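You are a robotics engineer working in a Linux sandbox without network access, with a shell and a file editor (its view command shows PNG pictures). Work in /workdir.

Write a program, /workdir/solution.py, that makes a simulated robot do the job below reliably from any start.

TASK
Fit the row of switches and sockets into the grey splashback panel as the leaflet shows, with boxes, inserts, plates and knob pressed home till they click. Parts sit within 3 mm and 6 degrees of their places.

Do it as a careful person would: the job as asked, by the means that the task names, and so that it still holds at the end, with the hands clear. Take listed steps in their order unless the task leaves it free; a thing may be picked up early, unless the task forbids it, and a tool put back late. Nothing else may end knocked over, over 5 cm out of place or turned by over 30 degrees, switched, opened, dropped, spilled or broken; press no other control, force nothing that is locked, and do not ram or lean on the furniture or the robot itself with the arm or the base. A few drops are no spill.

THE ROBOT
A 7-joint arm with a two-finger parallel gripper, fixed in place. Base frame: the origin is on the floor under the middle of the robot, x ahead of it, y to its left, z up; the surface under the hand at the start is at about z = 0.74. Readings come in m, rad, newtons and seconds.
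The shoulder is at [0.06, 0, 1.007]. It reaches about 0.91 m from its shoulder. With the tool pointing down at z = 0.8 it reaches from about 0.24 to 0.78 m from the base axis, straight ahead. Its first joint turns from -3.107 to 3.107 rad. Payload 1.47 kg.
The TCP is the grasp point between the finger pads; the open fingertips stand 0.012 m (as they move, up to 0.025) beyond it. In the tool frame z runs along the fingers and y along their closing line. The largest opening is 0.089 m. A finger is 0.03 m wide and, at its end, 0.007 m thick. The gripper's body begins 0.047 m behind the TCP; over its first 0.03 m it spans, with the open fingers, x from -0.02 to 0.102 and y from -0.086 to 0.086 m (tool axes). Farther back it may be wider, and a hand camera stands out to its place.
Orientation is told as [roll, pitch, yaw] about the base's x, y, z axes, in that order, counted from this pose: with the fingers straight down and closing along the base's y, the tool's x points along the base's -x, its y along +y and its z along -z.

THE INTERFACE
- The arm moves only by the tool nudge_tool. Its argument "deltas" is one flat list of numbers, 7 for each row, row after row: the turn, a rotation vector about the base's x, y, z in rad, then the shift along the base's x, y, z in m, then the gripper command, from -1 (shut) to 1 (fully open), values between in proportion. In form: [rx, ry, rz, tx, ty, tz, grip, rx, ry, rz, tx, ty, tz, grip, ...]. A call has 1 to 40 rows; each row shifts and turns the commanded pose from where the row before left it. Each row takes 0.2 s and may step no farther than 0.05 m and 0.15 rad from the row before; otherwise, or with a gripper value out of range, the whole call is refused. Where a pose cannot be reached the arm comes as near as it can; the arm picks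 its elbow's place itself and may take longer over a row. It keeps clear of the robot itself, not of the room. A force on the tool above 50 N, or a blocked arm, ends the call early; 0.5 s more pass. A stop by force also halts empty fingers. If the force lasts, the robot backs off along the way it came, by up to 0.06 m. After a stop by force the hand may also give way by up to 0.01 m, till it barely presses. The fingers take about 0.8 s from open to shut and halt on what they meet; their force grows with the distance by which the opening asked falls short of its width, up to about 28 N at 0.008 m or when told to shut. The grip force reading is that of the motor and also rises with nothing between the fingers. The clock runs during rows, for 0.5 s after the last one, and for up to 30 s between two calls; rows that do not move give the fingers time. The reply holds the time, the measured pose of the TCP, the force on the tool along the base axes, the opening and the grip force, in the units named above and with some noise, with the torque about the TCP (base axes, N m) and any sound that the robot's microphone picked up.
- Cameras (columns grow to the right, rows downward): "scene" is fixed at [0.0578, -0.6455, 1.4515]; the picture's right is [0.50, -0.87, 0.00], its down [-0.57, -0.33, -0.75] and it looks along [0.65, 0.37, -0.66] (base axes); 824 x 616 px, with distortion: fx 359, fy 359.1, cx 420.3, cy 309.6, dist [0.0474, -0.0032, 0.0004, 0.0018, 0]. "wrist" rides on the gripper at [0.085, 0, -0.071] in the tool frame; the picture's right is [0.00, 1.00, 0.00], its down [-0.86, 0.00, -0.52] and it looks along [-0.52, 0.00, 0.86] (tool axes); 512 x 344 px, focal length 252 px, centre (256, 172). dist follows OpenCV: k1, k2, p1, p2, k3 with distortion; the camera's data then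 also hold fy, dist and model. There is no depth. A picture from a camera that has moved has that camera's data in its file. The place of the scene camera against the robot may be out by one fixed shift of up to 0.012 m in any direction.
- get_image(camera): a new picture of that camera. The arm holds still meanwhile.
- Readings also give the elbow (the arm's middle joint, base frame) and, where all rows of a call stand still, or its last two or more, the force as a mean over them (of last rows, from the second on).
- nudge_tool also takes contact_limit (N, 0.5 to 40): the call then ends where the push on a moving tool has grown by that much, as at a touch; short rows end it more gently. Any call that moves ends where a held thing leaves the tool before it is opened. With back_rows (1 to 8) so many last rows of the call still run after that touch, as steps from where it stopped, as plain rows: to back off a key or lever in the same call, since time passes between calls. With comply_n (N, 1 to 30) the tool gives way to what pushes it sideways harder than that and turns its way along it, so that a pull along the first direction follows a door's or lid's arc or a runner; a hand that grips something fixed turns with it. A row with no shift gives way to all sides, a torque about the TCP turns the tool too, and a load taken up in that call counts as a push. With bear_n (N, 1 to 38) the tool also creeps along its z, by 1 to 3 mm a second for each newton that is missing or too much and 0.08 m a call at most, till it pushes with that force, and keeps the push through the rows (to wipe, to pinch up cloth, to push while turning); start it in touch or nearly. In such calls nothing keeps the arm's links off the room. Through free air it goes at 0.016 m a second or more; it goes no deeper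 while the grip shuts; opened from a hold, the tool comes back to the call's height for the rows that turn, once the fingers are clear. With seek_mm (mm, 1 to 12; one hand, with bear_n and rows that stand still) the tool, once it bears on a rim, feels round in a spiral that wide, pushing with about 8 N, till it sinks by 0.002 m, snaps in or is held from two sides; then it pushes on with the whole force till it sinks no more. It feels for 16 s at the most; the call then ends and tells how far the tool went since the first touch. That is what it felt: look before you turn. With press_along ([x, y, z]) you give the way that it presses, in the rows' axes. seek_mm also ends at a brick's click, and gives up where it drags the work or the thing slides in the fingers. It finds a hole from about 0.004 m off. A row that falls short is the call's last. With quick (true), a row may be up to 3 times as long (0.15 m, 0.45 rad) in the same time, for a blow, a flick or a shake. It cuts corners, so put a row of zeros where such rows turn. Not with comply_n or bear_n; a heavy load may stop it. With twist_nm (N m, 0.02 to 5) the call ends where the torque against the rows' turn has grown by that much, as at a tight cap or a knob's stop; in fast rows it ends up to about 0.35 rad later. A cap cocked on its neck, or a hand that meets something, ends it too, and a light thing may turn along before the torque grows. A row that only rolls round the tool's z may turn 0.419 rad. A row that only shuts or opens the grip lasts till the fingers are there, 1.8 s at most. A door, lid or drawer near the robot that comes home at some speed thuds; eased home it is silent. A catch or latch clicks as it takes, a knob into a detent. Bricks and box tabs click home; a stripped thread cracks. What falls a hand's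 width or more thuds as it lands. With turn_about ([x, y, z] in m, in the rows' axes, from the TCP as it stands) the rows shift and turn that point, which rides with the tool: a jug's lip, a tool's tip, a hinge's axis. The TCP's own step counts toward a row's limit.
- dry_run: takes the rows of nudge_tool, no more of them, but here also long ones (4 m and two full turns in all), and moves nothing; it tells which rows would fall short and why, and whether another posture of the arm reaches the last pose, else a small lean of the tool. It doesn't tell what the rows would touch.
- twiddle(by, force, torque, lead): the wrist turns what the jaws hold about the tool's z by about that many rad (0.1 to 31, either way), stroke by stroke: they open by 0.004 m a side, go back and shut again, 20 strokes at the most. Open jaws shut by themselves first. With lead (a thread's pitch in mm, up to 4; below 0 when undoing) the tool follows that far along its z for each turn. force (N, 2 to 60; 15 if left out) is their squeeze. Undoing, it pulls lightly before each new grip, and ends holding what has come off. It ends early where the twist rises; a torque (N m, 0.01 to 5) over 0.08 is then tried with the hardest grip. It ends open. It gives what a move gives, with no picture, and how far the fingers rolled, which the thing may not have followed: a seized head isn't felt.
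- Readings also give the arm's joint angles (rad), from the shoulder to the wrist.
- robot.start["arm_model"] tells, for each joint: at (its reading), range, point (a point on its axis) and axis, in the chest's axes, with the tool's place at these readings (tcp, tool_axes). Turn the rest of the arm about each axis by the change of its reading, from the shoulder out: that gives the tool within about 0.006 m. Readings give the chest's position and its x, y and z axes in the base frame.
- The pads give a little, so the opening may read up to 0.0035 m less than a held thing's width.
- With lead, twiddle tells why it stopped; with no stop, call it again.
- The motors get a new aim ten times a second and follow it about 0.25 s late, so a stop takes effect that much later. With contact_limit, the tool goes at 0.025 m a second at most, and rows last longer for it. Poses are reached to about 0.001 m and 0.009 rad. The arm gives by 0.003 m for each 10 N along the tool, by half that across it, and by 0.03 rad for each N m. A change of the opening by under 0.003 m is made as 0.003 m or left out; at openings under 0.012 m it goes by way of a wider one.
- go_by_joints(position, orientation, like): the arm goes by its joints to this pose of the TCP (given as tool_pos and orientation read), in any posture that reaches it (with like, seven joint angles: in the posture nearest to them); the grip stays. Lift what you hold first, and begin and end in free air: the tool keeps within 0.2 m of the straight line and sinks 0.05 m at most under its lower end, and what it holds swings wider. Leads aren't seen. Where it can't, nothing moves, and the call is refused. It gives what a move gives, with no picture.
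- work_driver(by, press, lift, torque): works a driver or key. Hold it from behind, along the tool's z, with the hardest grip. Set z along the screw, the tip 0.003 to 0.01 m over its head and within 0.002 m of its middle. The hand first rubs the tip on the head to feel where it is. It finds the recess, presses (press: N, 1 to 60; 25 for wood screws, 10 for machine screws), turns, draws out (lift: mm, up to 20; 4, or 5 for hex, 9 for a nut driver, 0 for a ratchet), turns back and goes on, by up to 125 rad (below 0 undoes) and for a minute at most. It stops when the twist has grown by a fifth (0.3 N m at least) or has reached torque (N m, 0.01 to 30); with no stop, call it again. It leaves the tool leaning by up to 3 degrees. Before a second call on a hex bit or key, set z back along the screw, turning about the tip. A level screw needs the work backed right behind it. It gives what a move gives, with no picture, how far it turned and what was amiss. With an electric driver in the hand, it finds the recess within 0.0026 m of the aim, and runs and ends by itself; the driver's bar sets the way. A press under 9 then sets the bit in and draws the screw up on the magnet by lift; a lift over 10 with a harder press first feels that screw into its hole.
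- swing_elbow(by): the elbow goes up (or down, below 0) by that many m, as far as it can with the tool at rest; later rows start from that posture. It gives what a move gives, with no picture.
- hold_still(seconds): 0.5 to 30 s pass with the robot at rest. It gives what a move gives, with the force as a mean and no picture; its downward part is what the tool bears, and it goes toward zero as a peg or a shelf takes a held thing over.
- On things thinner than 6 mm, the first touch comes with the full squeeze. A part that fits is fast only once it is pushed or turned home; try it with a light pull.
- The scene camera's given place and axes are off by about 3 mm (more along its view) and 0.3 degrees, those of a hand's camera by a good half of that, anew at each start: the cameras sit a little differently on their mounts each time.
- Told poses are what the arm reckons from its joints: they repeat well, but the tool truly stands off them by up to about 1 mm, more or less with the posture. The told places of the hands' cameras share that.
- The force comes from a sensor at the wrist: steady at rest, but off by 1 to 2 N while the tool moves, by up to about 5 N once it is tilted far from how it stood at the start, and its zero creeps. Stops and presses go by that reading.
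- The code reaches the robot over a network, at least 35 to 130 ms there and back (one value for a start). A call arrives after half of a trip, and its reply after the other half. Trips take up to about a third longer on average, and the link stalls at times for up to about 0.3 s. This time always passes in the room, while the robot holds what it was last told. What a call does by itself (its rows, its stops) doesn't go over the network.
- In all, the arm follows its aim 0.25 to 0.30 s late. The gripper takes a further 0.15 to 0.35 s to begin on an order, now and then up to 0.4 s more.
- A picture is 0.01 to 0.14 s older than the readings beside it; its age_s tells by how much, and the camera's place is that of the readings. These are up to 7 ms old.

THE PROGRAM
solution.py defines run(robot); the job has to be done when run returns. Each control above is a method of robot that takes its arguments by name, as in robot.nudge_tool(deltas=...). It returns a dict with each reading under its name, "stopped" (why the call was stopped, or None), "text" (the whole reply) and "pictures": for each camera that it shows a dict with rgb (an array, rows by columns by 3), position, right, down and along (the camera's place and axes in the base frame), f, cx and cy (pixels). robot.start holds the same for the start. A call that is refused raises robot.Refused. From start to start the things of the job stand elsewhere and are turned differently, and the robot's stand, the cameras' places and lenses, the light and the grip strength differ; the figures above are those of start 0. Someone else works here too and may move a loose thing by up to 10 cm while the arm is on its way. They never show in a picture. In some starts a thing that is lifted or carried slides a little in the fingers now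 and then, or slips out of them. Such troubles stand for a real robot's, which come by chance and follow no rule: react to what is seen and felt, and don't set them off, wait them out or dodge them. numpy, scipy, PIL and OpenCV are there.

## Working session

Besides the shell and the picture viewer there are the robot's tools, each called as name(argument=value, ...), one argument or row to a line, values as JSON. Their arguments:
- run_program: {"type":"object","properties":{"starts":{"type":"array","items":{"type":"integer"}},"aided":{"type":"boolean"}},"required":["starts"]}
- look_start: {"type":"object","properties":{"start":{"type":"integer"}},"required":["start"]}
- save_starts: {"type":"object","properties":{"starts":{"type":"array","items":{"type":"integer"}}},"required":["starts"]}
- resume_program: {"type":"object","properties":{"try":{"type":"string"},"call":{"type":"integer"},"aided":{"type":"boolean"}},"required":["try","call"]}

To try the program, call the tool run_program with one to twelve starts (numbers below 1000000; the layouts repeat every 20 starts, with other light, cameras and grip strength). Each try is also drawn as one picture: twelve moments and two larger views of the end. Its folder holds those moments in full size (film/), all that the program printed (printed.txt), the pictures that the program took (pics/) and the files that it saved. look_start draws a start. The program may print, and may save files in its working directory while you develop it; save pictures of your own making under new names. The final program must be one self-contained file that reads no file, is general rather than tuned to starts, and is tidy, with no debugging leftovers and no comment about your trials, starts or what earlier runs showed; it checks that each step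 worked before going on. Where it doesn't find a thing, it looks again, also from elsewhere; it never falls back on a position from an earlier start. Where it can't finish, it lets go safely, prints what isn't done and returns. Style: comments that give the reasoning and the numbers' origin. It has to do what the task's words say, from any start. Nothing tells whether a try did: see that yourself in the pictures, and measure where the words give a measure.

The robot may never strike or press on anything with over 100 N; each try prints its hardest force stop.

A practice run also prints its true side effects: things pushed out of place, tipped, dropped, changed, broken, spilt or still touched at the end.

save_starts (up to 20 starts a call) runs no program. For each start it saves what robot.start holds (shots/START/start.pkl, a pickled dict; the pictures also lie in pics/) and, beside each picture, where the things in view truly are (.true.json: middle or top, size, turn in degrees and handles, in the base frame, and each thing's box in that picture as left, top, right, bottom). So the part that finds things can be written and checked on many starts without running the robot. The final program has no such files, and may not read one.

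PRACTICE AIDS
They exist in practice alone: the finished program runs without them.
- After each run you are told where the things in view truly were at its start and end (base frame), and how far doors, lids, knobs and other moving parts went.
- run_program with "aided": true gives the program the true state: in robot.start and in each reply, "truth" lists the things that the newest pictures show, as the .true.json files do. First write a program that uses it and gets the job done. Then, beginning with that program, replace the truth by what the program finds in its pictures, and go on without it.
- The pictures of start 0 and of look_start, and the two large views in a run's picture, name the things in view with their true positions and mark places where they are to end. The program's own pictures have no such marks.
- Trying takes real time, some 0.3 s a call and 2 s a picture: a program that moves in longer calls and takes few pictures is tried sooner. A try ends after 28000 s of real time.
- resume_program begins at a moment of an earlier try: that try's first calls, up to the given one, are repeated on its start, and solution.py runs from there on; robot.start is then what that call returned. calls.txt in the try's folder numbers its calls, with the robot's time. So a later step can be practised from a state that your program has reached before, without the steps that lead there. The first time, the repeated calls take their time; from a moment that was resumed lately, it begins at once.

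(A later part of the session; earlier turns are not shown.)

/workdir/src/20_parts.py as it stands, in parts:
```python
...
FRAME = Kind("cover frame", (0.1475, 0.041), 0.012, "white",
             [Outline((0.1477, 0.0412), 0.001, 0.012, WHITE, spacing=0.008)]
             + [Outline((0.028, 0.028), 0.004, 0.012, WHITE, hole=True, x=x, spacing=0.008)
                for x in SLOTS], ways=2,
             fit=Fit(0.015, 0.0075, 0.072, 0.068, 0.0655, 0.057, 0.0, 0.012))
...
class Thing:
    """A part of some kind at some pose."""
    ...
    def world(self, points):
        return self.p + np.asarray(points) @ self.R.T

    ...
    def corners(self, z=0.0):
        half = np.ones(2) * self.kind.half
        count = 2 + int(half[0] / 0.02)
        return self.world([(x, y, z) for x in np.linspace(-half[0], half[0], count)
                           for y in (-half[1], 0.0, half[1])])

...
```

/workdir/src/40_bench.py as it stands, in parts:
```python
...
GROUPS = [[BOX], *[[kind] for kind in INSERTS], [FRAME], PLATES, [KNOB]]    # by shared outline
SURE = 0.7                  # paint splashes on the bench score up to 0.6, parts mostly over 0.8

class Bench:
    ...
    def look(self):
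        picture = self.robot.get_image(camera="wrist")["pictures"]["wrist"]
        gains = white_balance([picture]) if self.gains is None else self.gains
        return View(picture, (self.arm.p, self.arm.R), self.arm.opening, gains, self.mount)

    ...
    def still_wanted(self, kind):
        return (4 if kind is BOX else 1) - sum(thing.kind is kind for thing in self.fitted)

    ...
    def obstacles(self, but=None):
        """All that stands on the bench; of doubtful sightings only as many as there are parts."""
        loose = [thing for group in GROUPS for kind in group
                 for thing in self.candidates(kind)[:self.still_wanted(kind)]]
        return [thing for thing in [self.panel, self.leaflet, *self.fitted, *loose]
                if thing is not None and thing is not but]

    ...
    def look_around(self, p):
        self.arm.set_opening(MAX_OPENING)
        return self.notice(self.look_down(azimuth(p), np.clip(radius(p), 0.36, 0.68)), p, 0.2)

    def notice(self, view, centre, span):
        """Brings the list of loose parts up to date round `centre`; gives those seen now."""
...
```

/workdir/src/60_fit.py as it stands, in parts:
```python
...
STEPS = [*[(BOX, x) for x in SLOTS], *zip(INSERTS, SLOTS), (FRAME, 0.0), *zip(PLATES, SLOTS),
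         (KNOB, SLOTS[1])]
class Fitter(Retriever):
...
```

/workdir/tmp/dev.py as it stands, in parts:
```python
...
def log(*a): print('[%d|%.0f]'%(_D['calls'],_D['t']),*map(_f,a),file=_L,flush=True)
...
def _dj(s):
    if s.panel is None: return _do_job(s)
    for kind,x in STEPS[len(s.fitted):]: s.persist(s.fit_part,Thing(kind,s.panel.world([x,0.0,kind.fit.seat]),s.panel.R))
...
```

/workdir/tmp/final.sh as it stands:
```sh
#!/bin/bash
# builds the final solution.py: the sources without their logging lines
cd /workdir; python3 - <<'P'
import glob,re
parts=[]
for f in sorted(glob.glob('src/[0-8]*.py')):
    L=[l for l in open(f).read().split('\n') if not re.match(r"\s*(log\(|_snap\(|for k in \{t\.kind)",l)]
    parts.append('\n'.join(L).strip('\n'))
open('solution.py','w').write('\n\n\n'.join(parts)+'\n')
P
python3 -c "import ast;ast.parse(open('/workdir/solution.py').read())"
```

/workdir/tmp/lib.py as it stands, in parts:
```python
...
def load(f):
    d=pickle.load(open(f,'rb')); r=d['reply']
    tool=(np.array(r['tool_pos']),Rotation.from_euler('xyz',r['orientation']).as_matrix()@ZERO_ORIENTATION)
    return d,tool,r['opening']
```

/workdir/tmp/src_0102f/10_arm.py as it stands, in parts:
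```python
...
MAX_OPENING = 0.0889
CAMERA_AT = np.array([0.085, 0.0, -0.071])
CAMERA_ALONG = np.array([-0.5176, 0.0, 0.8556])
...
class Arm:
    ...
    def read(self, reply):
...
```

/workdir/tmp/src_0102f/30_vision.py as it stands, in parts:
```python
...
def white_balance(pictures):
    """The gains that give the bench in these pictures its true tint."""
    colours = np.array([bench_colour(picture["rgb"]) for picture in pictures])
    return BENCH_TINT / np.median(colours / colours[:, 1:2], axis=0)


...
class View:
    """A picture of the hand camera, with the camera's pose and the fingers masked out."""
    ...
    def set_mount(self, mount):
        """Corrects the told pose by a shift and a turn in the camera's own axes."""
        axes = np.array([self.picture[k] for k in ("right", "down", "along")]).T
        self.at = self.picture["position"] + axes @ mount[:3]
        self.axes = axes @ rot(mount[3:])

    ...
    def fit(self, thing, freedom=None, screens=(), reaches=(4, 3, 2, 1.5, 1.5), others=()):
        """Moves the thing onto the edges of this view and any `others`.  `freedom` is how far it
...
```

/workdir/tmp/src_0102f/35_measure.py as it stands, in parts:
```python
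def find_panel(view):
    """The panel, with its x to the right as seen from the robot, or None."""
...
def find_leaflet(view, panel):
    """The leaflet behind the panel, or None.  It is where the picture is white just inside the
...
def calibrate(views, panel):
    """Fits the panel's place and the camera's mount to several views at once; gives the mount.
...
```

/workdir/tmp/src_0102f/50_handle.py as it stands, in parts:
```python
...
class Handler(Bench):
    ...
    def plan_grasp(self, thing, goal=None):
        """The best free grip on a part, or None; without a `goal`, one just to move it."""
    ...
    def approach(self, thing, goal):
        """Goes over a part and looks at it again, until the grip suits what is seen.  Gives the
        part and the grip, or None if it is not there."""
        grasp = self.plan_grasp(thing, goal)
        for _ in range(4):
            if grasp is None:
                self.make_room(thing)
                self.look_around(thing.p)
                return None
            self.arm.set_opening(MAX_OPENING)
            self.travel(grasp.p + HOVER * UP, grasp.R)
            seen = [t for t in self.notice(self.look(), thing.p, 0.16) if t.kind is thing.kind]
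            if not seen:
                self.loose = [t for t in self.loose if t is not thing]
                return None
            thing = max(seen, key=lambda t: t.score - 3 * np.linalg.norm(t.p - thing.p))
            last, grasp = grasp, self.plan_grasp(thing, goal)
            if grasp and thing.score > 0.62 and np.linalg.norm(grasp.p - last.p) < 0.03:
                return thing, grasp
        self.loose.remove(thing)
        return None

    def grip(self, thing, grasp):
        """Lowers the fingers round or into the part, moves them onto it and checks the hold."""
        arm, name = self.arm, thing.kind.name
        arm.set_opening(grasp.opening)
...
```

run_program(
  starts=[450,451,452,453,454,455,456,457,458,459],
)

```text
start 450: the program ran to its end; ended at 1090 s after 600 calls; force stops 0; side effects: none; picture: runs/121_start450/film.png
truly, at the start (base frame, m): cover frame middle [0.431, 0.12, 0.746], turned -48.0 degrees; flush box middle [0.335, 0.426, 0.758], turned 164.0 degrees; flush box middle [0.2, 0.41, 0.758], turned -132.0 degrees; flush box middle [0.247, 0.309, 0.758], turned -175.0 degrees; flush box middle [0.19, 0.554, 0.758], turned -70.0 degrees; red light switch insert middle [0.709, 0.039, 0.758], turned -123.0 degrees; blue dimmer insert middle [0.582, -0.05, 0.766], turned -78.0 degrees; black socket insert middle [0.864, -0.128, 0.758], turned -138.0 degrees; green aerial insert middle [0.738, -0.161, 0.758], turned 67.0 degrees; rocker plate middle [0.857, -0.012, 0.748], turned 124.0 degrees; dimmer plate middle [0.522, 0.398, 0.746], turned -120.0 degrees; socket plate middle [0.45, 0.295, 0.748], turned 73.0 degrees; aerial plate middle [0.412, 0.583, 0.748], turned 158.0 degrees; dimmer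 knob middle [0.79, -0.047, 0.747], turned -175.0 degrees
truly, at the end (base frame, m): cover frame middle [0.487, 0.246, 0.803], turned -45.0 degrees; rocker plate middle [0.411, 0.321, 0.812], turned -45.0 degrees; dimmer plate middle [0.461, 0.271, 0.81], turned -135.0 degrees; socket plate middle [0.512, 0.221, 0.812], turned 135.0 degrees; aerial plate middle [0.562, 0.171, 0.812], turned 135.0 degrees; dimmer knob middle [0.461, 0.271, 0.824], turned -124.0 degrees; leaflet middle [0.745, 0.425, 0.873], turned -50.0 degrees
the red insert has slipped out of the fingers
the rocker plate has slipped out of the fingers
All parts are fitted.

start 451: the program ran to its end; ended at 857 s after 485 calls; force stops 0; side effects: none; picture: runs/121_start451/film.png
truly, at the start (base frame, m): cover frame middle [0.365, -0.028, 0.746], turned -86.0 degrees; flush box middle [0.34, 0.197, 0.758], turned 81.0 degrees; flush box middle [0.525, 0.3, 0.758], turned 37.0 degrees; flush box middle [0.644, 0.186, 0.758], turned -179.0 degrees; flush box middle [0.468, 0.473, 0.758], turned 16.0 degrees; red light switch insert middle [0.664, -0.018, 0.758], turned 92.0 degrees; blue dimmer insert middle [0.354, -0.289, 0.766], turned 56.0 degrees; black socket insert middle [0.696, -0.422, 0.758], turned 83.0 degrees; green aerial insert middle [0.374, -0.442, 0.758], turned 86.0 degrees; rocker plate middle [0.549, -0.236, 0.748], turned -11.0 degrees; dimmer plate middle [0.524, 0.06, 0.746], turned 8.0 degrees; socket plate middle [0.521, -0.34, 0.748], turned -74.0 degrees; aerial plate middle [0.661, 0.311, 0.748], turned -147.0 degrees; dimmer knob middle [0.595, -0.515, 0.747], turned 31.0 degrees
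truly, at the end (base frame, m): cover frame middle [0.518, -0.02, 0.803], turned -90.0 degrees; red light switch insert middle [0.518, 0.087, 0.793], turned 90.0 degrees; rocker plate middle [0.518, 0.087, 0.812], turned -90.0 degrees; dimmer plate middle [0.518, 0.016, 0.81], turned 90.0 degrees; socket plate middle [0.518, -0.055, 0.812], turned -90.0 degrees; aerial plate middle [0.518, -0.126, 0.812], turned 90.0 degrees; dimmer knob middle [0.518, 0.016, 0.824], turned 73.0 degrees; leaflet middle [0.847, 0.007, 0.873], turned -83.0 degrees
the fingers met something on their way to the red insert
All parts are fitted.

start 452: the program ran to its end; ended at 743 s after 389 calls; force stops 0; side effects: none; picture: runs/121_start452/film.png
truly, at the start (base frame, m): cover frame middle [0.285, 0.247, 0.746], turned -38.0 degrees; flush box middle [0.111, 0.377, 0.758], turned -135.0 degrees; flush box middle [0.216, 0.526, 0.758], turned 107.0 degrees; flush box middle [0.332, 0.578, 0.758], turned 110.0 degrees; flush box middle [0.141, 0.657, 0.758], turned 44.0 degrees; red light switch insert middle [0.455, 0.085, 0.758], turned -170.0 degrees; blue dimmer insert middle [0.649, 0.052, 0.766], turned 18.0 degrees; black socket insert middle [0.633, 0.223, 0.758], turned -79.0 degrees; green aerial insert middle [0.734, 0.172, 0.758], turned 128.0 degrees; rocker plate middle [0.525, 0.181, 0.748], turned 45.0 degrees; dimmer plate middle [-0.074, 0.615, 0.746], turned -43.0 degrees; socket plate middle [0.524, 0.436, 0.748], turned 173.0 degrees; aerial plate middle [0.037, 0.526, 0.748], turned -156.0 degrees; dimmer knob middle [0.613, -0.049, 0.747], turned 97.0 degrees
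truly, at the end (base frame, m): cover frame middle [0.38, 0.353, 0.803], turned -45.0 degrees; red light switch insert middle [0.305, 0.427, 0.793], turned -45.0 degrees; blue dimmer insert middle [0.355, 0.377, 0.801], turned 45.0 degrees; black socket insert middle [0.406, 0.327, 0.793], turned -45.0 degrees; green aerial insert middle [0.456, 0.277, 0.793], turned 135.0 degrees; rocker plate middle [0.516, 0.192, 0.748], turned 49.0 degrees; dimmer plate middle [-0.074, 0.615, 0.746], turned -43.0 degrees; socket plate middle [0.524, 0.436, 0.748], turned 173.0 degrees; aerial plate middle [0.037, 0.526, 0.748], turned -156.0 degrees; dimmer knob middle [0.613, -0.049, 0.747], turned 97.0 degrees
the fingers did not take the box as they should
the red insert has slipped out of the fingers
the rocker plate is not to be found
Not fitted: rocker plate, dimmer plate, socket plate, aerial plate, knob

start 453: the program ran to its end; ended at 939 s after 513 calls; force stops 0; side effects: none; picture: runs/121_start453/film.png
truly, at the start (base frame, m): cover frame middle [0.383, -0.13, 0.746], turned -97.0 degrees; flush box middle [0.632, -0.026, 0.758], turned -3.0 degrees; flush box middle [0.364, 0.11, 0.758], turned -17.0 degrees; flush box middle [0.507, 0.099, 0.758], turned -102.0 degrees; flush box middle [0.498, 0.195, 0.758], turned 4.0 degrees; red light switch insert middle [0.474, -0.429, 0.758], turned -3.0 degrees; blue dimmer insert middle [0.622, -0.433, 0.766], turned 14.0 degrees; black socket insert middle [0.364, -0.49, 0.758], turned -94.0 degrees; green aerial insert middle [0.362, -0.668, 0.758], turned -25.0 degrees; rocker plate middle [0.458, -0.621, 0.748], turned -84.0 degrees; dimmer plate middle [0.627, -0.202, 0.746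], turned -6.0 degrees; socket plate middle [0.52, -0.212, 0.748], turned 108.0 degrees; aerial plate middle [0.443, 0.315, 0.748], turned -38.0 degrees; dimmer knob middle [0.671, -0.531, 0.747], turned -117.0 degrees
truly, at the end (base frame, m): cover frame middle [0.518, -0.17, 0.803], turned -90.0 degrees; rocker plate middle [0.518, -0.063, 0.812], turned -90.0 degrees; dimmer plate middle [0.518, -0.134, 0.81], turned 0.0 degrees; socket plate middle [0.518, -0.205, 0.812], turned 90.0 degrees; aerial plate middle [0.518, -0.276, 0.812], turned -90.0 degrees; dimmer knob middle [0.518, -0.134, 0.824], turned -74.0 degrees; leaflet middle [0.815, -0.093, 0.873], turned -93.0 degrees
the fingers did not take the socket plate as they should
All parts are fitted.

start 454: the program ran to its end; ended at 969 s after 500 calls; force stops 0; side effects: none; picture: runs/121_start454/film.png
truly, at the start (base frame, m): cover frame middle [0.277, 0.251, 0.746], turned -54.0 degrees; flush box middle [0.251, 0.587, 0.758], turned -109.0 degrees; flush box middle [-0.019, 0.53, 0.758], turned -14.0 degrees; flush box middle [0.163, 0.451, 0.758], turned 97.0 degrees; flush box middle [0.106, 0.575, 0.758], turned 137.0 degrees; red light switch insert middle [0.771, 0.26, 0.758], turned -91.0 degrees; blue dimmer insert middle [0.648, 0.14, 0.766], turned -39.0 degrees; black socket insert middle [0.711, -0.113, 0.758], turned -1.0 degrees; green aerial insert middle [0.464, 0.099, 0.758], turned 122.0 degrees; rocker plate middle [0.451, 0.464, 0.748], turned -82.0 degrees; dimmer plate middle [0.302, 0.433, 0.746], turned 174.0 degrees; socket plate middle [0.644, 0.296, 0.748], turned -136.0 degrees; aerial plate middle [0.126, 0.703, 0.748],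 turned -29.0 degrees; dimmer knob middle [0.543, 0.034, 0.747], turned -169.0 degrees
truly, at the end (base frame, m): cover frame middle [0.38, 0.353, 0.803], turned -45.0 degrees; rocker plate middle [0.305, 0.427, 0.812], turned -45.0 degrees; dimmer plate middle [0.355, 0.377, 0.81], turned -135.0 degrees; socket plate middle [0.406, 0.327, 0.812], turned -45.0 degrees; aerial plate middle [0.456, 0.277, 0.812], turned -45.0 degrees; dimmer knob middle [0.355, 0.377, 0.824], turned -127.0 degrees; leaflet middle [0.607, 0.585, 0.873], turned -36.0 degrees
the fingers did not take the green insert as they should
All parts are fitted.

start 455: the program ran to its end; ended at 813 s after 440 calls; force stops 0; side effects: none; picture: runs/121_start455/film.png
truly, at the start (base frame, m): cover frame middle [0.477, -0.07, 0.746], turned -94.0 degrees; flush box middle [0.519, 0.159, 0.758], turned -73.0 degrees; flush box middle [0.465, 0.272, 0.758], turned 108.0 degrees; flush box middle [0.727, 0.085, 0.758], turned 115.0 degrees; flush box middle [0.529, 0.433, 0.758], turned 23.0 degrees; red light switch insert middle [0.47, -0.565, 0.758], turned 29.0 degrees; blue dimmer insert middle [0.464, -0.299, 0.766], turned 90.0 degrees; black socket insert middle [0.586, -0.405, 0.758], turned -63.0 degrees; green aerial insert middle [0.479, -0.45, 0.758], turned -4.0 degrees; rocker plate middle [0.748, -0.036, 0.748], turned -8.0 degrees; dimmer plate middle [0.663, 0.254, 0.746], turned 46.0 degrees; socket plate middle [0.718, -0.273, 0.748], turned 149.0 degrees; aerial plate middle [0.733, 0.381, 0.748], turned 75.0 degrees; dimmer knob middle [0.785, -0.442, 0.747], turned -159.0 degrees
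truly, at the end (base frame, m): cover frame middle [0.618, -0.07, 0.803], turned -90.0 degrees; rocker plate middle [0.618, 0.037, 0.812], turned -90.0 degrees; dimmer plate middle [0.618, -0.034, 0.81], turned 0.0 degrees; socket plate middle [0.618, -0.105, 0.812], turned 90.0 degrees; aerial plate middle [0.618, -0.176, 0.812], turned 90.0 degrees; dimmer knob middle [0.618, -0.034, 0.824], turned -128.0 degrees; leaflet middle [0.913, -0.151, 0.873], turned -95.0 degrees
All parts are fitted.

start 456: the program ran to its end; ended at 746 s after 423 calls; force stops 0; side effects: none; picture: runs/121_start456/film.png
truly, at the start (base frame, m): cover frame middle [0.454, 0.04, 0.746], turned -90.0 degrees; flush box middle [0.425, 0.292, 0.758], turned 142.0 degrees; flush box middle [0.426, 0.444, 0.758], turned 173.0 degrees; flush box middle [0.7, -0.085, 0.758], turned -21.0 degrees; flush box middle [0.523, 0.43, 0.758], turned 12.0 degrees; red light switch insert middle [0.556, -0.262, 0.758], turned 91.0 degrees; blue dimmer insert middle [0.414, -0.235, 0.766], turned 75.0 degrees; black socket insert middle [0.531, -0.385, 0.758], turned -94.0 degrees; green aerial insert middle [0.429, -0.351, 0.758], turned 14.0 degrees; rocker plate middle [0.642, -0.447, 0.748], turned 28.0 degrees; dimmer plate middle [0.593, 0.287, 0.746], turned 170.0 degrees; socket plate middle [0.661, -0.327, 0.748], turned -14.0 degrees; aerial plate middle [0.705, 0.28, 0.748], turned 169.0 degrees; dimmer knob middle [0.548, -0.482, 0.747], turned 139.0 degrees
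truly, at the end (base frame, m): cover frame middle [0.568, -0.02, 0.803], turned -90.0 degrees; rocker plate middle [0.568, 0.086, 0.812], turned -90.0 degrees; dimmer plate middle [0.568, 0.016, 0.81], turned -180.0 degrees; socket plate middle [0.568, -0.055, 0.812], turned 90.0 degrees; aerial plate middle [0.568, -0.126, 0.812], turned 90.0 degrees; dimmer knob middle [0.568, 0.015, 0.824], turned -178.0 degrees; leaflet middle [0.899, -0.029, 0.873], turned -95.0 degrees
the fingers met something on their way to the rocker plate
All parts are fitted.

start 457: the program ran to its end; ended at 786 s after 415 calls; force stops 0; side effects: none; picture: runs/121_start457/film.png
truly, at the start (base frame, m): cover frame middle [0.385, 0.08, 0.746], turned -99.0 degrees; flush box middle [0.376, 0.313, 0.758], turned 152.0 degrees; flush box middle [0.392, 0.422, 0.758], turned -173.0 degrees; flush box middle [0.554, 0.34, 0.758], turned -69.0 degrees; flush box middle [0.536, 0.481, 0.758], turned -149.0 degrees; red light switch insert middle [0.529, -0.22, 0.758], turned 45.0 degrees; blue dimmer insert middle [0.392, -0.232, 0.766], turned -99.0 degrees; black socket insert middle [0.447, -0.47, 0.758], turned 3.0 degrees; green aerial insert middle [0.388, -0.358, 0.758], turned 98.0 degrees; rocker plate middle [0.648, -0.347, 0.748], turned 31.0 degrees; dimmer plate middle [0.692, 0.358, 0.746], turned -22.0 degrees; socket plate middle [0.653, 0.101, 0.748], turned -48.0 degrees; aerial plate middle [0.399, 0.521, 0.748], turned -148.0 degrees; dimmer knob middle [0.62, -0.161, 0.747], turned -142.0 degrees
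truly, at the end (base frame, m): cover frame middle [0.518, 0.08, 0.803], turned -90.0 degrees; rocker plate middle [0.518, 0.186, 0.812], turned -90.0 degrees; dimmer plate middle [0.518, 0.115, 0.81], turned -90.0 degrees; socket plate middle [0.518, 0.044, 0.812], turned -90.0 degrees; aerial plate middle [0.518, -0.026, 0.812], turned 90.0 degrees; dimmer knob middle [0.518, 0.115, 0.824], turned -125.0 degrees; leaflet middle [0.831, 0.033, 0.873], turned -85.0 degrees
All parts are fitted.

start 458: the program ran to its end; ended at 936 s after 496 calls; force stops 0; side effects: none; picture: runs/121_start458/film.png
truly, at the start (base frame, m): cover frame middle [0.468, -0.005, 0.746], turned 91.0 degrees; flush box middle [0.611, 0.307, 0.758], turned 40.0 degrees; flush box middle [0.471, 0.479, 0.758], turned -177.0 degrees; flush box middle [0.753, 0.243, 0.758], turned -81.0 degrees; flush box middle [0.441, 0.212, 0.758], turned -179.0 degrees; red light switch insert middle [0.693, -0.438, 0.758], turned 43.0 degrees; blue dimmer insert middle [0.522, -0.419, 0.766], turned 86.0 degrees; black socket insert middle [0.662, -0.554, 0.758], turned 150.0 degrees; green aerial insert middle [0.498, -0.307, 0.758], turned -38.0 degrees; rocker plate middle [0.505, -0.555, 0.748], turned -118.0 degrees; dimmer plate middle [0.609, -0.07, 0.746], turned -10.0 degrees; socket plate middle [0.714, -0.244, 0.748], turned 140.0 degrees; aerial plate middle [0.719, -0.049, 0.748], turned 1.0 degrees; dimmer knob middle [0.467, -0.201, 0.747], turned 101.0 degrees
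truly, at the end (base frame, m): cover frame middle [0.618, -0.02, 0.803], turned 90.0 degrees; rocker plate middle [0.618, 0.087, 0.812], turned -90.0 degrees; dimmer plate middle [0.618, 0.016, 0.81], turned 90.0 degrees; socket plate middle [0.618, -0.055, 0.812], turned 90.0 degrees; aerial plate middle [0.618, -0.126, 0.812], turned -90.0 degrees; dimmer knob middle [0.618, 0.016, 0.824], turned 127.0 degrees; leaflet middle [0.889, -0.074, 0.873], turned -92.0 degrees
All parts are fitted.

start 459: the program ran to its end; ended at 725 s after 391 calls; force stops 0; side effects: none; picture: runs/121_start459/film.png
truly, at the start (base frame, m): cover frame middle [0.2, 0.319, 0.746], turned -42.0 degrees; flush box middle [0.022, 0.526, 0.758], turned -52.0 degrees; flush box middle [-0.112, 0.552, 0.758], turned 177.0 degrees; flush box middle [0.319, 0.613, 0.758], turned -54.0 degrees; flush box middle [0.022, 0.673, 0.758], turned -123.0 degrees; red light switch insert middle [0.641, 0.284, 0.758], turned -5.0 degrees; blue dimmer insert middle [0.446, 0.493, 0.766], turned 49.0 degrees; black socket insert middle [0.602, -0.035, 0.758], turned -54.0 degrees; green aerial insert middle [0.387, 0.193, 0.758], turned 166.0 degrees; rocker plate middle [0.675, 0.115, 0.748], turned 31.0 degrees; dimmer plate middle [0.122, 0.62, 0.746], turned 169.0 degrees; socket plate middle [0.518, 0.057, 0.748], turned -141.0 degrees; aerial plate middle [0.238, 0.734, 0.748], turned 32.0 degrees; dimmer knob middle [0.538, 0.431, 0.747], turned -47.0 degrees
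truly, at the end (base frame, m): cover frame middle [0.31, 0.423, 0.803], turned -45.0 degrees; rocker plate middle [0.234, 0.498, 0.812], turned -45.0 degrees; dimmer plate middle [0.285, 0.448, 0.81], turned 135.0 degrees; socket plate middle [0.335, 0.398, 0.812], turned -45.0 degrees; aerial plate middle [0.385, 0.348, 0.812], turned -45.0 degrees; dimmer knob middle [0.285, 0.448, 0.824], turned -16.0 degrees; leaflet middle [0.503, 0.685, 0.873], turned -45.0 degrees
All parts are fitted.
```

```bash
cd /workdir; ls runs/121_start452/pics | grep wrist.png | sort -n | tr '\n' ' '; python3 - <<'P'
import glob,json,numpy as np
from PIL import Image,ImageDraw
P=sorted(glob.glob('runs/121_start452/pics/*_wrist.png'),key=lambda f:int(f.split('/')[-1].split('_')[0]))
out=[]
for f in P:
    j=json.load(open(f[:-4]+'.json')); n=int(f.split('/')[-1].split('_')[0])
    A=np.array([j[k] for k in('right','down','along')]); q=A@(np.array([0.516,0.192,0.754])-j['position'])
    u=256+252*q[0]/q[2]; v=172+252*q[1]/q[2]
    if q[2]>0 and 10<u<500 and 10<v<330:
        im=Image.open(f).convert('RGB'); s=max(int(252*0.07/q[2]),30)
        c=im.crop((int(u)-s,int(v)-s,int(u)+s,int(v)+s)).resize((170,170),Image.BICUBIC); ImageDraw.Draw(c).text((2,2),str(n),fill='yellow'); out.append(c)
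m=Image.new('RGB',(170*8,170*((len(out)+7)//8)))
for i,c in enumerate(out): m.paste(c,((i%8)*170,(i//8)*170))
m.save('tmp/m.png')
P
```

```text
000_wrist.png 005_wrist.png 007_wrist.png 010_wrist.png 012_wrist.png 015_wrist.png 017_wrist.png 020_wrist.png 022_wrist.png 025_wrist.png 034_wrist.png 037_wrist.png 040_wrist.png 042_wrist.png 045_wrist.png 048_wrist.png 051_wrist.png 054_wrist.png 057_wrist.png 060_wrist.png 063_wrist.png 066_wrist.png 068_wrist.png 071_wrist.png 073_wrist.png 075_wrist.png 078_wrist.png 080_wrist.png 115_wrist.png 135_wrist.png 155_wrist.png 166_wrist.png 169_wrist.png 190_wrist.png 196_wrist.png 203_wrist.png 205_wrist.png 207_wrist.png 210_wrist.png 212_wrist.png 218_wrist.png 239_wrist.png 245_wrist.png 265_wrist.png 271_wrist.png 288_wrist.png 294_wrist.png 311_wrist.png 318_wrist.png 337_wrist.png 339_wrist.png 341_wrist.png 343_wrist.png 345_wrist.png 347_wrist.png 350_wrist.png 352_wrist.png 354_wrist.png 356_wrist.png 358_wrist.png 360_wrist.png 362_wrist.png 364_wrist.png 367_wrist.png 369_wrist.png 371_wrist.png 373_wrist.png 375_wrist.png 377_wrist.png 379_wrist.png 381_wrist.png 384_wrist.png 386_wrist.png 388_wrist.png 390_wrist.png 392_wrist.png 394_wrist.png 396_wrist.png 398_wrist.png 400_wrist.png 403_wrist.png 405_wrist.png 407_wrist.png 409_wrist.png 411_wrist.png 413_wrist.png 415_wrist.png 417_wrist.png 419_wrist.png 422_wrist.png 424_wrist.png 426_wrist.png 428_wrist.png 430_wrist.png 432_wrist.png 434_wrist.png 436_wrist.png 
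```

View /workdir/tmp/m.png

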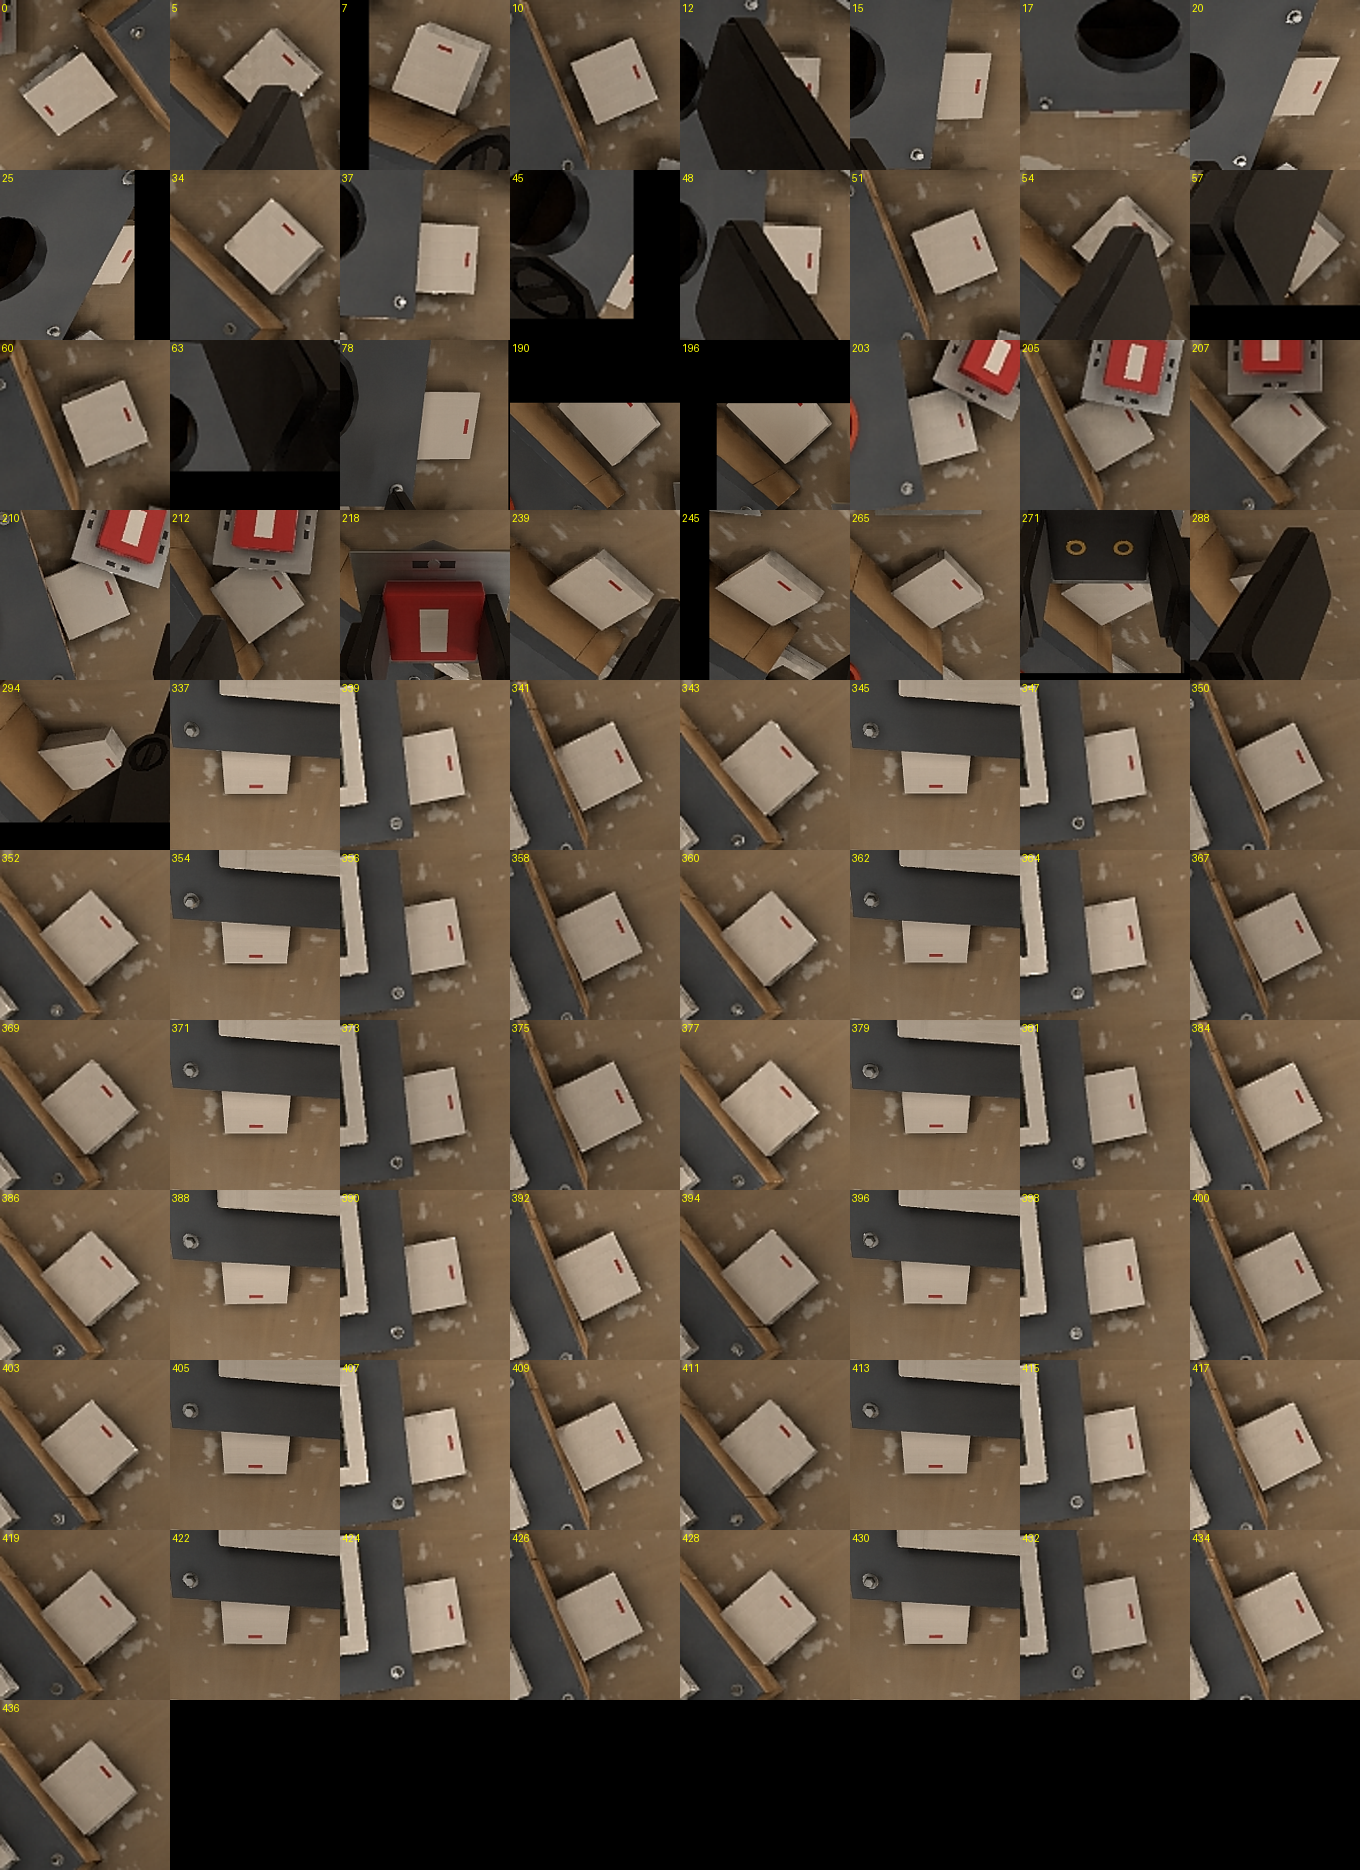

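```bash
cd /workdir; python3 - <<'P'
def sub(f,a,b):
    s=open(f).read(); assert s.count(a)==1,(f,a); open(f,'w').write(s.replace(a,b))
sub('src/50_handle.py','''            seen = [t for t in self.notice(self.look(), thing.p, 0.16) if t.kind is thing.kind]
            if not seen:
                self.loose = [t for t in self.loose if t is not thing]
                return None
            thing = max(seen, key=lambda t: t.score - 3 * np.linalg.norm(t.p - thing.p))
            last, grasp = grasp, self.plan_grasp(thing, goal)
            if grasp and thing.score > 0.62 and np.linalg.norm(grasp.p - last.p) < 0.03:
                return thing, grasp
        self.loose.remove(thing)
        return None
''','''            seen = [t for t in self.notice(self.look(), thing.p, 0.16) if t.kind is thing.kind]
            if not any(t.score > LIKELY for t in seen):
                # From here the panel may hide it.  From high above only a clear sighting counts.
                seen += [t for t in self.look_around(thing.p)
                         if t.kind is thing.kind and t.score > SURE]
            if not seen:
                break
            thing = max(seen, key=lambda t: t.score - 3 * np.linalg.norm(t.p - thing.p))
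            last, grasp = grasp, self.plan_grasp(thing, goal)
            if grasp and thing.score > LIKELY and np.linalg.norm(grasp.p - last.p) < 0.03:
                return thing, grasp
        self.loose = [t for t in self.loose if t is not thing]
        return None
''')
sub('src/40_bench.py','''SURE = 0.7                  # paint splashes on the bench score up to 0.6, parts mostly over 0.8''',
'''LIKELY, SURE = 0.62, 0.7    # paint splashes on the bench score up to 0.6, parts mostly over 0.8''')
P
cat src/35_measure.py; grep -n get_image runs/121_start452/calls.txt | sed -n '1,10p;44,52p'
cat > tmp/e62.py <<'P'

import json,glob
from PIL import Image
def _frompng(f):
    j=json.load(open(f[:-4]+'.json')); j={k:np.array(v) if isinstance(v,list) else v for k,v in j.items()}
    j['rgb']=np.array(Image.open(f).convert('RGB')); return j
def _view(f,op=MAX_OPENING):
    j=_frompng(f); C=np.array([[0,1,0],[-0.8556,0,-0.5176],CAMERA_ALONG]).T
    A=np.array([j[k] for k in('right','down','along')]).T; R=Rotation.from_matrix(A@C.T).as_matrix()
    return View(j,(j['position']-R@CAMERA_AT,R),op,white_balance([j]),np.zeros(6))
def _rebuild(s,run,done):
    P=sorted(glob.glob('/workdir/runs/%s/pics/*_wrist.png'%run),key=lambda f:int(f.split('/')[-1].split('_')[0]))
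    N=[int(f.split('/')[-1].split('_')[0]) for f in P]; k=next(i for i in range(1,len(N)) if N[i+1]-N[i]>6)
    v=_view(P[k-5]); s.panel=find_panel(v); s.leaflet=find_leaflet(v,s.panel); s.panel.p[2]=0.7403
    views=[_view(f) for f in P[k-4:k+1]]; s.mount=calibrate(views,s.panel); s.gains=white_balance([v.picture for v in views])
    log(s.panel.p*1e3,s.panel.yaw,s.mount*1e3,s.leaflet and s.leaflet.p)
    for f in P[k+1:k+14]:
        v=_view(f); v.set_mount(s.mount); s.notice(v,v.at,0.36)
    s.ground=Delaunay(np.vstack([t.corners() if t is s.panel else t.p for t in s.obstacles(but=s.leaflet)])[:, :2])
    s.fitted=[Thing(kind,s.panel.world([x,0.0,kind.fit.seat]),s.panel.R) for kind,x in STEPS[:done]]
    s.loose=[t for t in s.loose if s.still_wanted(t.kind)]
    s.arm.clicks=sum(t.kind is not FRAME for t in s.fitted); s.arm.aim=s.arm.p,s.arm.R; s.arm.grip=1.0
def _dj2(s):
    _rebuild(s,'121_start452',9); _dj(s)
Fitter.do_job=_dj2
P
tmp/mk.sh tmp/e62.py
```

```text
def find_panel(view):
    """The panel, with its x to the right as seen from the robot, or None."""
    for panel in view.find([PANEL], view.at, 0.45, TABLE):
        if panel.match > 0.55:
            if panel.local(SHOULDER)[1] > 0:
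                panel.R = rot_z(np.pi) @ panel.R
            return panel
    return None


def find_leaflet(view, panel):
    """The leaflet behind the panel, or None.  It is where the picture is white just inside the
    sheet's foot and sides, and not just outside them."""
    white = cv2.GaussianBlur(view.colour_class("white"), (0, 0), 2)
    edge = np.array([(x, 0.0, 0.0) for x in np.linspace(-0.19, 0.19, 20)]
                    + [(x, y, 0.0) for x in (-0.21, 0.21) for y in np.linspace(0.02, 0.12, 5)])
    inward = np.where(edge[:, 1:2] == 0, [0.0, 0.008, 0.0], edge * [-0.06, 0.0, 0.0])
    feet = panel.world([(x, y, 0.0) for x in np.arange(-0.25, 0.25, 0.01)
                        for y in np.arange(0.11, 0.34, 0.004)])
    best, best_score = None, 0.4
    for yaw in panel.yaw + np.arange(-0.3, 0.31, 0.025):
        R = rot_z(yaw) @ rot([LEAFLET_SLOPE, 0.0, 0.0])
        inside, outside = (sample(white, view.project(feet[:, None] + (edge + way * inward) @ R.T))
                           for way in (1, -1))
        score = (inside * (1 - outside)).mean(1)
        if score.max() > best_score:
            best, best_score = Thing(LEAFLET, feet[score.argmax()] + 0.15 * R[:, 1], R), score.max()
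    return best


def calibrate(views, panel):
    """Fits the panel's place and the camera's mount to several views at once; gives the mount.
    The spreads are the told ones: 2 mm and 3 mrad for the mount, a little more for each pose.
    The last two unknowns take up the widening of the board's and the holes' edges by blur."""
    spread = np.r_[0.01, 0.01, 0.05, [0.002] * 3, [0.003] * 3,
                   np.tile([0.0003] * 3 + [0.0007] * 3, len(views)), 0.3, 0.5]
    total = np.zeros(len(spread))
    for reach in (4, 3, 2, 1.5, 1.5):
        rows, gaps, strengths = [], [], []
        for i, view in enumerate(views):
            own = slice(9 + 6 * i, 15 + 6 * i)
            view.set_mount(total[3:9] + total[own])
            points, slopes, gap, strength, _ = view.edges(panel, reach)
            in_hole = np.abs(panel.local(points)[:, :2] / PANEL.half).max(1) < 0.9
            A = np.zeros((len(gap), len(spread)))
            A[:, :3] = np.c_[slopes[:, :2], np.cross(points - panel.p, slopes)[:, 2]]
            A[:, 3:9] = A[:, own] = -np.c_[slopes @ view.axes,
                                           np.cross(points - view.at, slopes) @ view.axes]
            A[:, -2:] = np.c_[~in_hole, in_hole]
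            rows.append(A * spread)
            gaps.append(gap - A[:, -2:] @ total[-2:])
            strengths.append(np.minimum(strength, 0.028))   # neighbouring points share errors
        step = spread * robust_step(np.vstack(rows), np.concatenate(gaps),
                                    np.concatenate(strengths), reach, total / spread)
        total += step
        panel.p, panel.R = panel.p + at_height(step, 0.0), rot_z(step[2]) @ panel.R
    return total[3:9]


4:4 6.4 s get_image
6:6 9.3 s get_image
8:8 13.4 s get_image
10:10 17.1 s get_image
12:12 20.3 s get_image
14:14 24.5 s get_image
16:16 28.3 s get_image
18:18 32.0 s get_image
20:20 35.8 s get_image
27:27 47.5 s get_image
231:231 449.8 s get_image
247:247 476.1 s get_image
253:253 485.7 s get_image
269:269 511.6 s get_image
275:275 524.7 s get_image
293:293 553.4 s get_image
295:295 558.4 s get_image
297:297 560.7 s get_image
299:299 563.1 s get_image
```

resume_program(
  try="121_start452",
  call=293,
)

```text
start 452: the program ran to its end; ended at 836 s after 159 calls; force stops 0; side effects: none; picture: runs/122_start452/film.png
truly, at the start (base frame, m): cover frame middle [0.285, 0.247, 0.746], turned -38.0 degrees; flush box middle [0.111, 0.377, 0.758], turned -135.0 degrees; flush box middle [0.216, 0.526, 0.758], turned 107.0 degrees; flush box middle [0.332, 0.578, 0.758], turned 110.0 degrees; flush box middle [0.141, 0.657, 0.758], turned 44.0 degrees; red light switch insert middle [0.455, 0.085, 0.758], turned -170.0 degrees; blue dimmer insert middle [0.649, 0.052, 0.766], turned 18.0 degrees; black socket insert middle [0.633, 0.223, 0.758], turned -79.0 degrees; green aerial insert middle [0.734, 0.172, 0.758], turned 128.0 degrees; rocker plate middle [0.525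, 0.181, 0.748], turned 45.0 degrees; dimmer plate middle [-0.074, 0.615, 0.746], turned -43.0 degrees; socket plate middle [0.524, 0.436, 0.748], turned 173.0 degrees; aerial plate middle [0.037, 0.526, 0.748], turned -156.0 degrees; dimmer knob middle [0.613, -0.049, 0.747], turned 97.0 degrees
truly, at the end (base frame, m): cover frame middle [0.38, 0.352, 0.803], turned -45.0 degrees; blue dimmer insert middle [0.355, 0.377, 0.801], turned 45.0 degrees; black socket insert middle [0.406, 0.327, 0.793], turned -45.0 degrees; rocker plate middle [0.305, 0.427, 0.812], turned -45.0 degrees; dimmer plate middle [0.355, 0.377, 0.81], turned 135.0 degrees; socket plate middle [0.406, 0.327, 0.812], turned 135.0 degrees; aerial plate middle [0.456, 0.277, 0.812], turned 135.0 degrees; dimmer knob middle [0.355, 0.377, 0.824], turned 148.0 degrees; leaflet middle [0.552, 0.646, 0.873], turned -47.0 degrees
the dimmer plate has slipped out of the fingers
All parts are fitted.
```

```bash
cd /workdir; cut -c1-190 runs/122_start452/log.txt | head -24; tmp/final.sh; cp solution.py tmp/final_v5.py
```

```text
[0|0] [380.8 351.8 740.3] -0.7846 [-0.9  0.4 -0.4  1.6 -0.8 -1.1] [0.5 0.6 0.9]
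[0|0] SNAP 0 fit_part rocker plate
[4|590] approach #2 rocker plate score 1.00 no truth r 0.49 lean 0.00 twist 2.03 open 71 upright 17.5s
[8|602]   grip 54.5 F [0.4 0.  0.4] q [ 0.1  0.4  0.3  2.1 -0.2  0.6 -1.9]
[10|603]   match 0.7885 0.7885
[10|603]   held #3 None shift [-0.1 -0.1 -0. ] turn [-0.2  3.8  0.1] no truth open 54.5
[16|613]    try 7 [-0.   1.  69.6] -0.6893
[17|614]    try 7 [-0.4  0.5 69.3] -0.6800
[17|614]   lower True [-0.4  0.5  5.3] F [0.2 0.2 0.3]
[23|622]   touch 3.4415
[24|626]   touch 2.1415
[25|628]     bear 22.0000 0.8187 [-1.4 -3.9 23. ]
[26|629]     bear 30.0000 0.8184 [-3.6 -8.5 32.2]
[27|630]   proud 0.2510 9 9
[28|631]   pressed rocker plate no truth
[28|631] SNAP 28 fit_part dimmer plate
[31|637] approach #4 dimmer plate score 1.00 no truth r 0.63 lean 0.00 twist 0.62 open 71 upright 3.2s
[35|644]   grip 54.7 F [0.4 0.4 0.4] q [ 1.3  0.9  0.6  1.5 -0.6  1.  -0.3]
[37|646]   match 0.8654 0.8654
[37|646]   held #5 None shift [0.8 0.  0.4] turn [-0.7  7.2 -1.5] no truth open 54.7
[39|654] STOPPED nudge_tool stopped in row 15: the held thing left the tool; the commanded pose is now the measured one
[41|656] DROP at [-36.8   1.   95.8]
[41|656] TROUBLE in lower_in the dimmer plate has slipped out of the fingers
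[41|656] PRINT the dimmer plate has slipped out of the fingers
```

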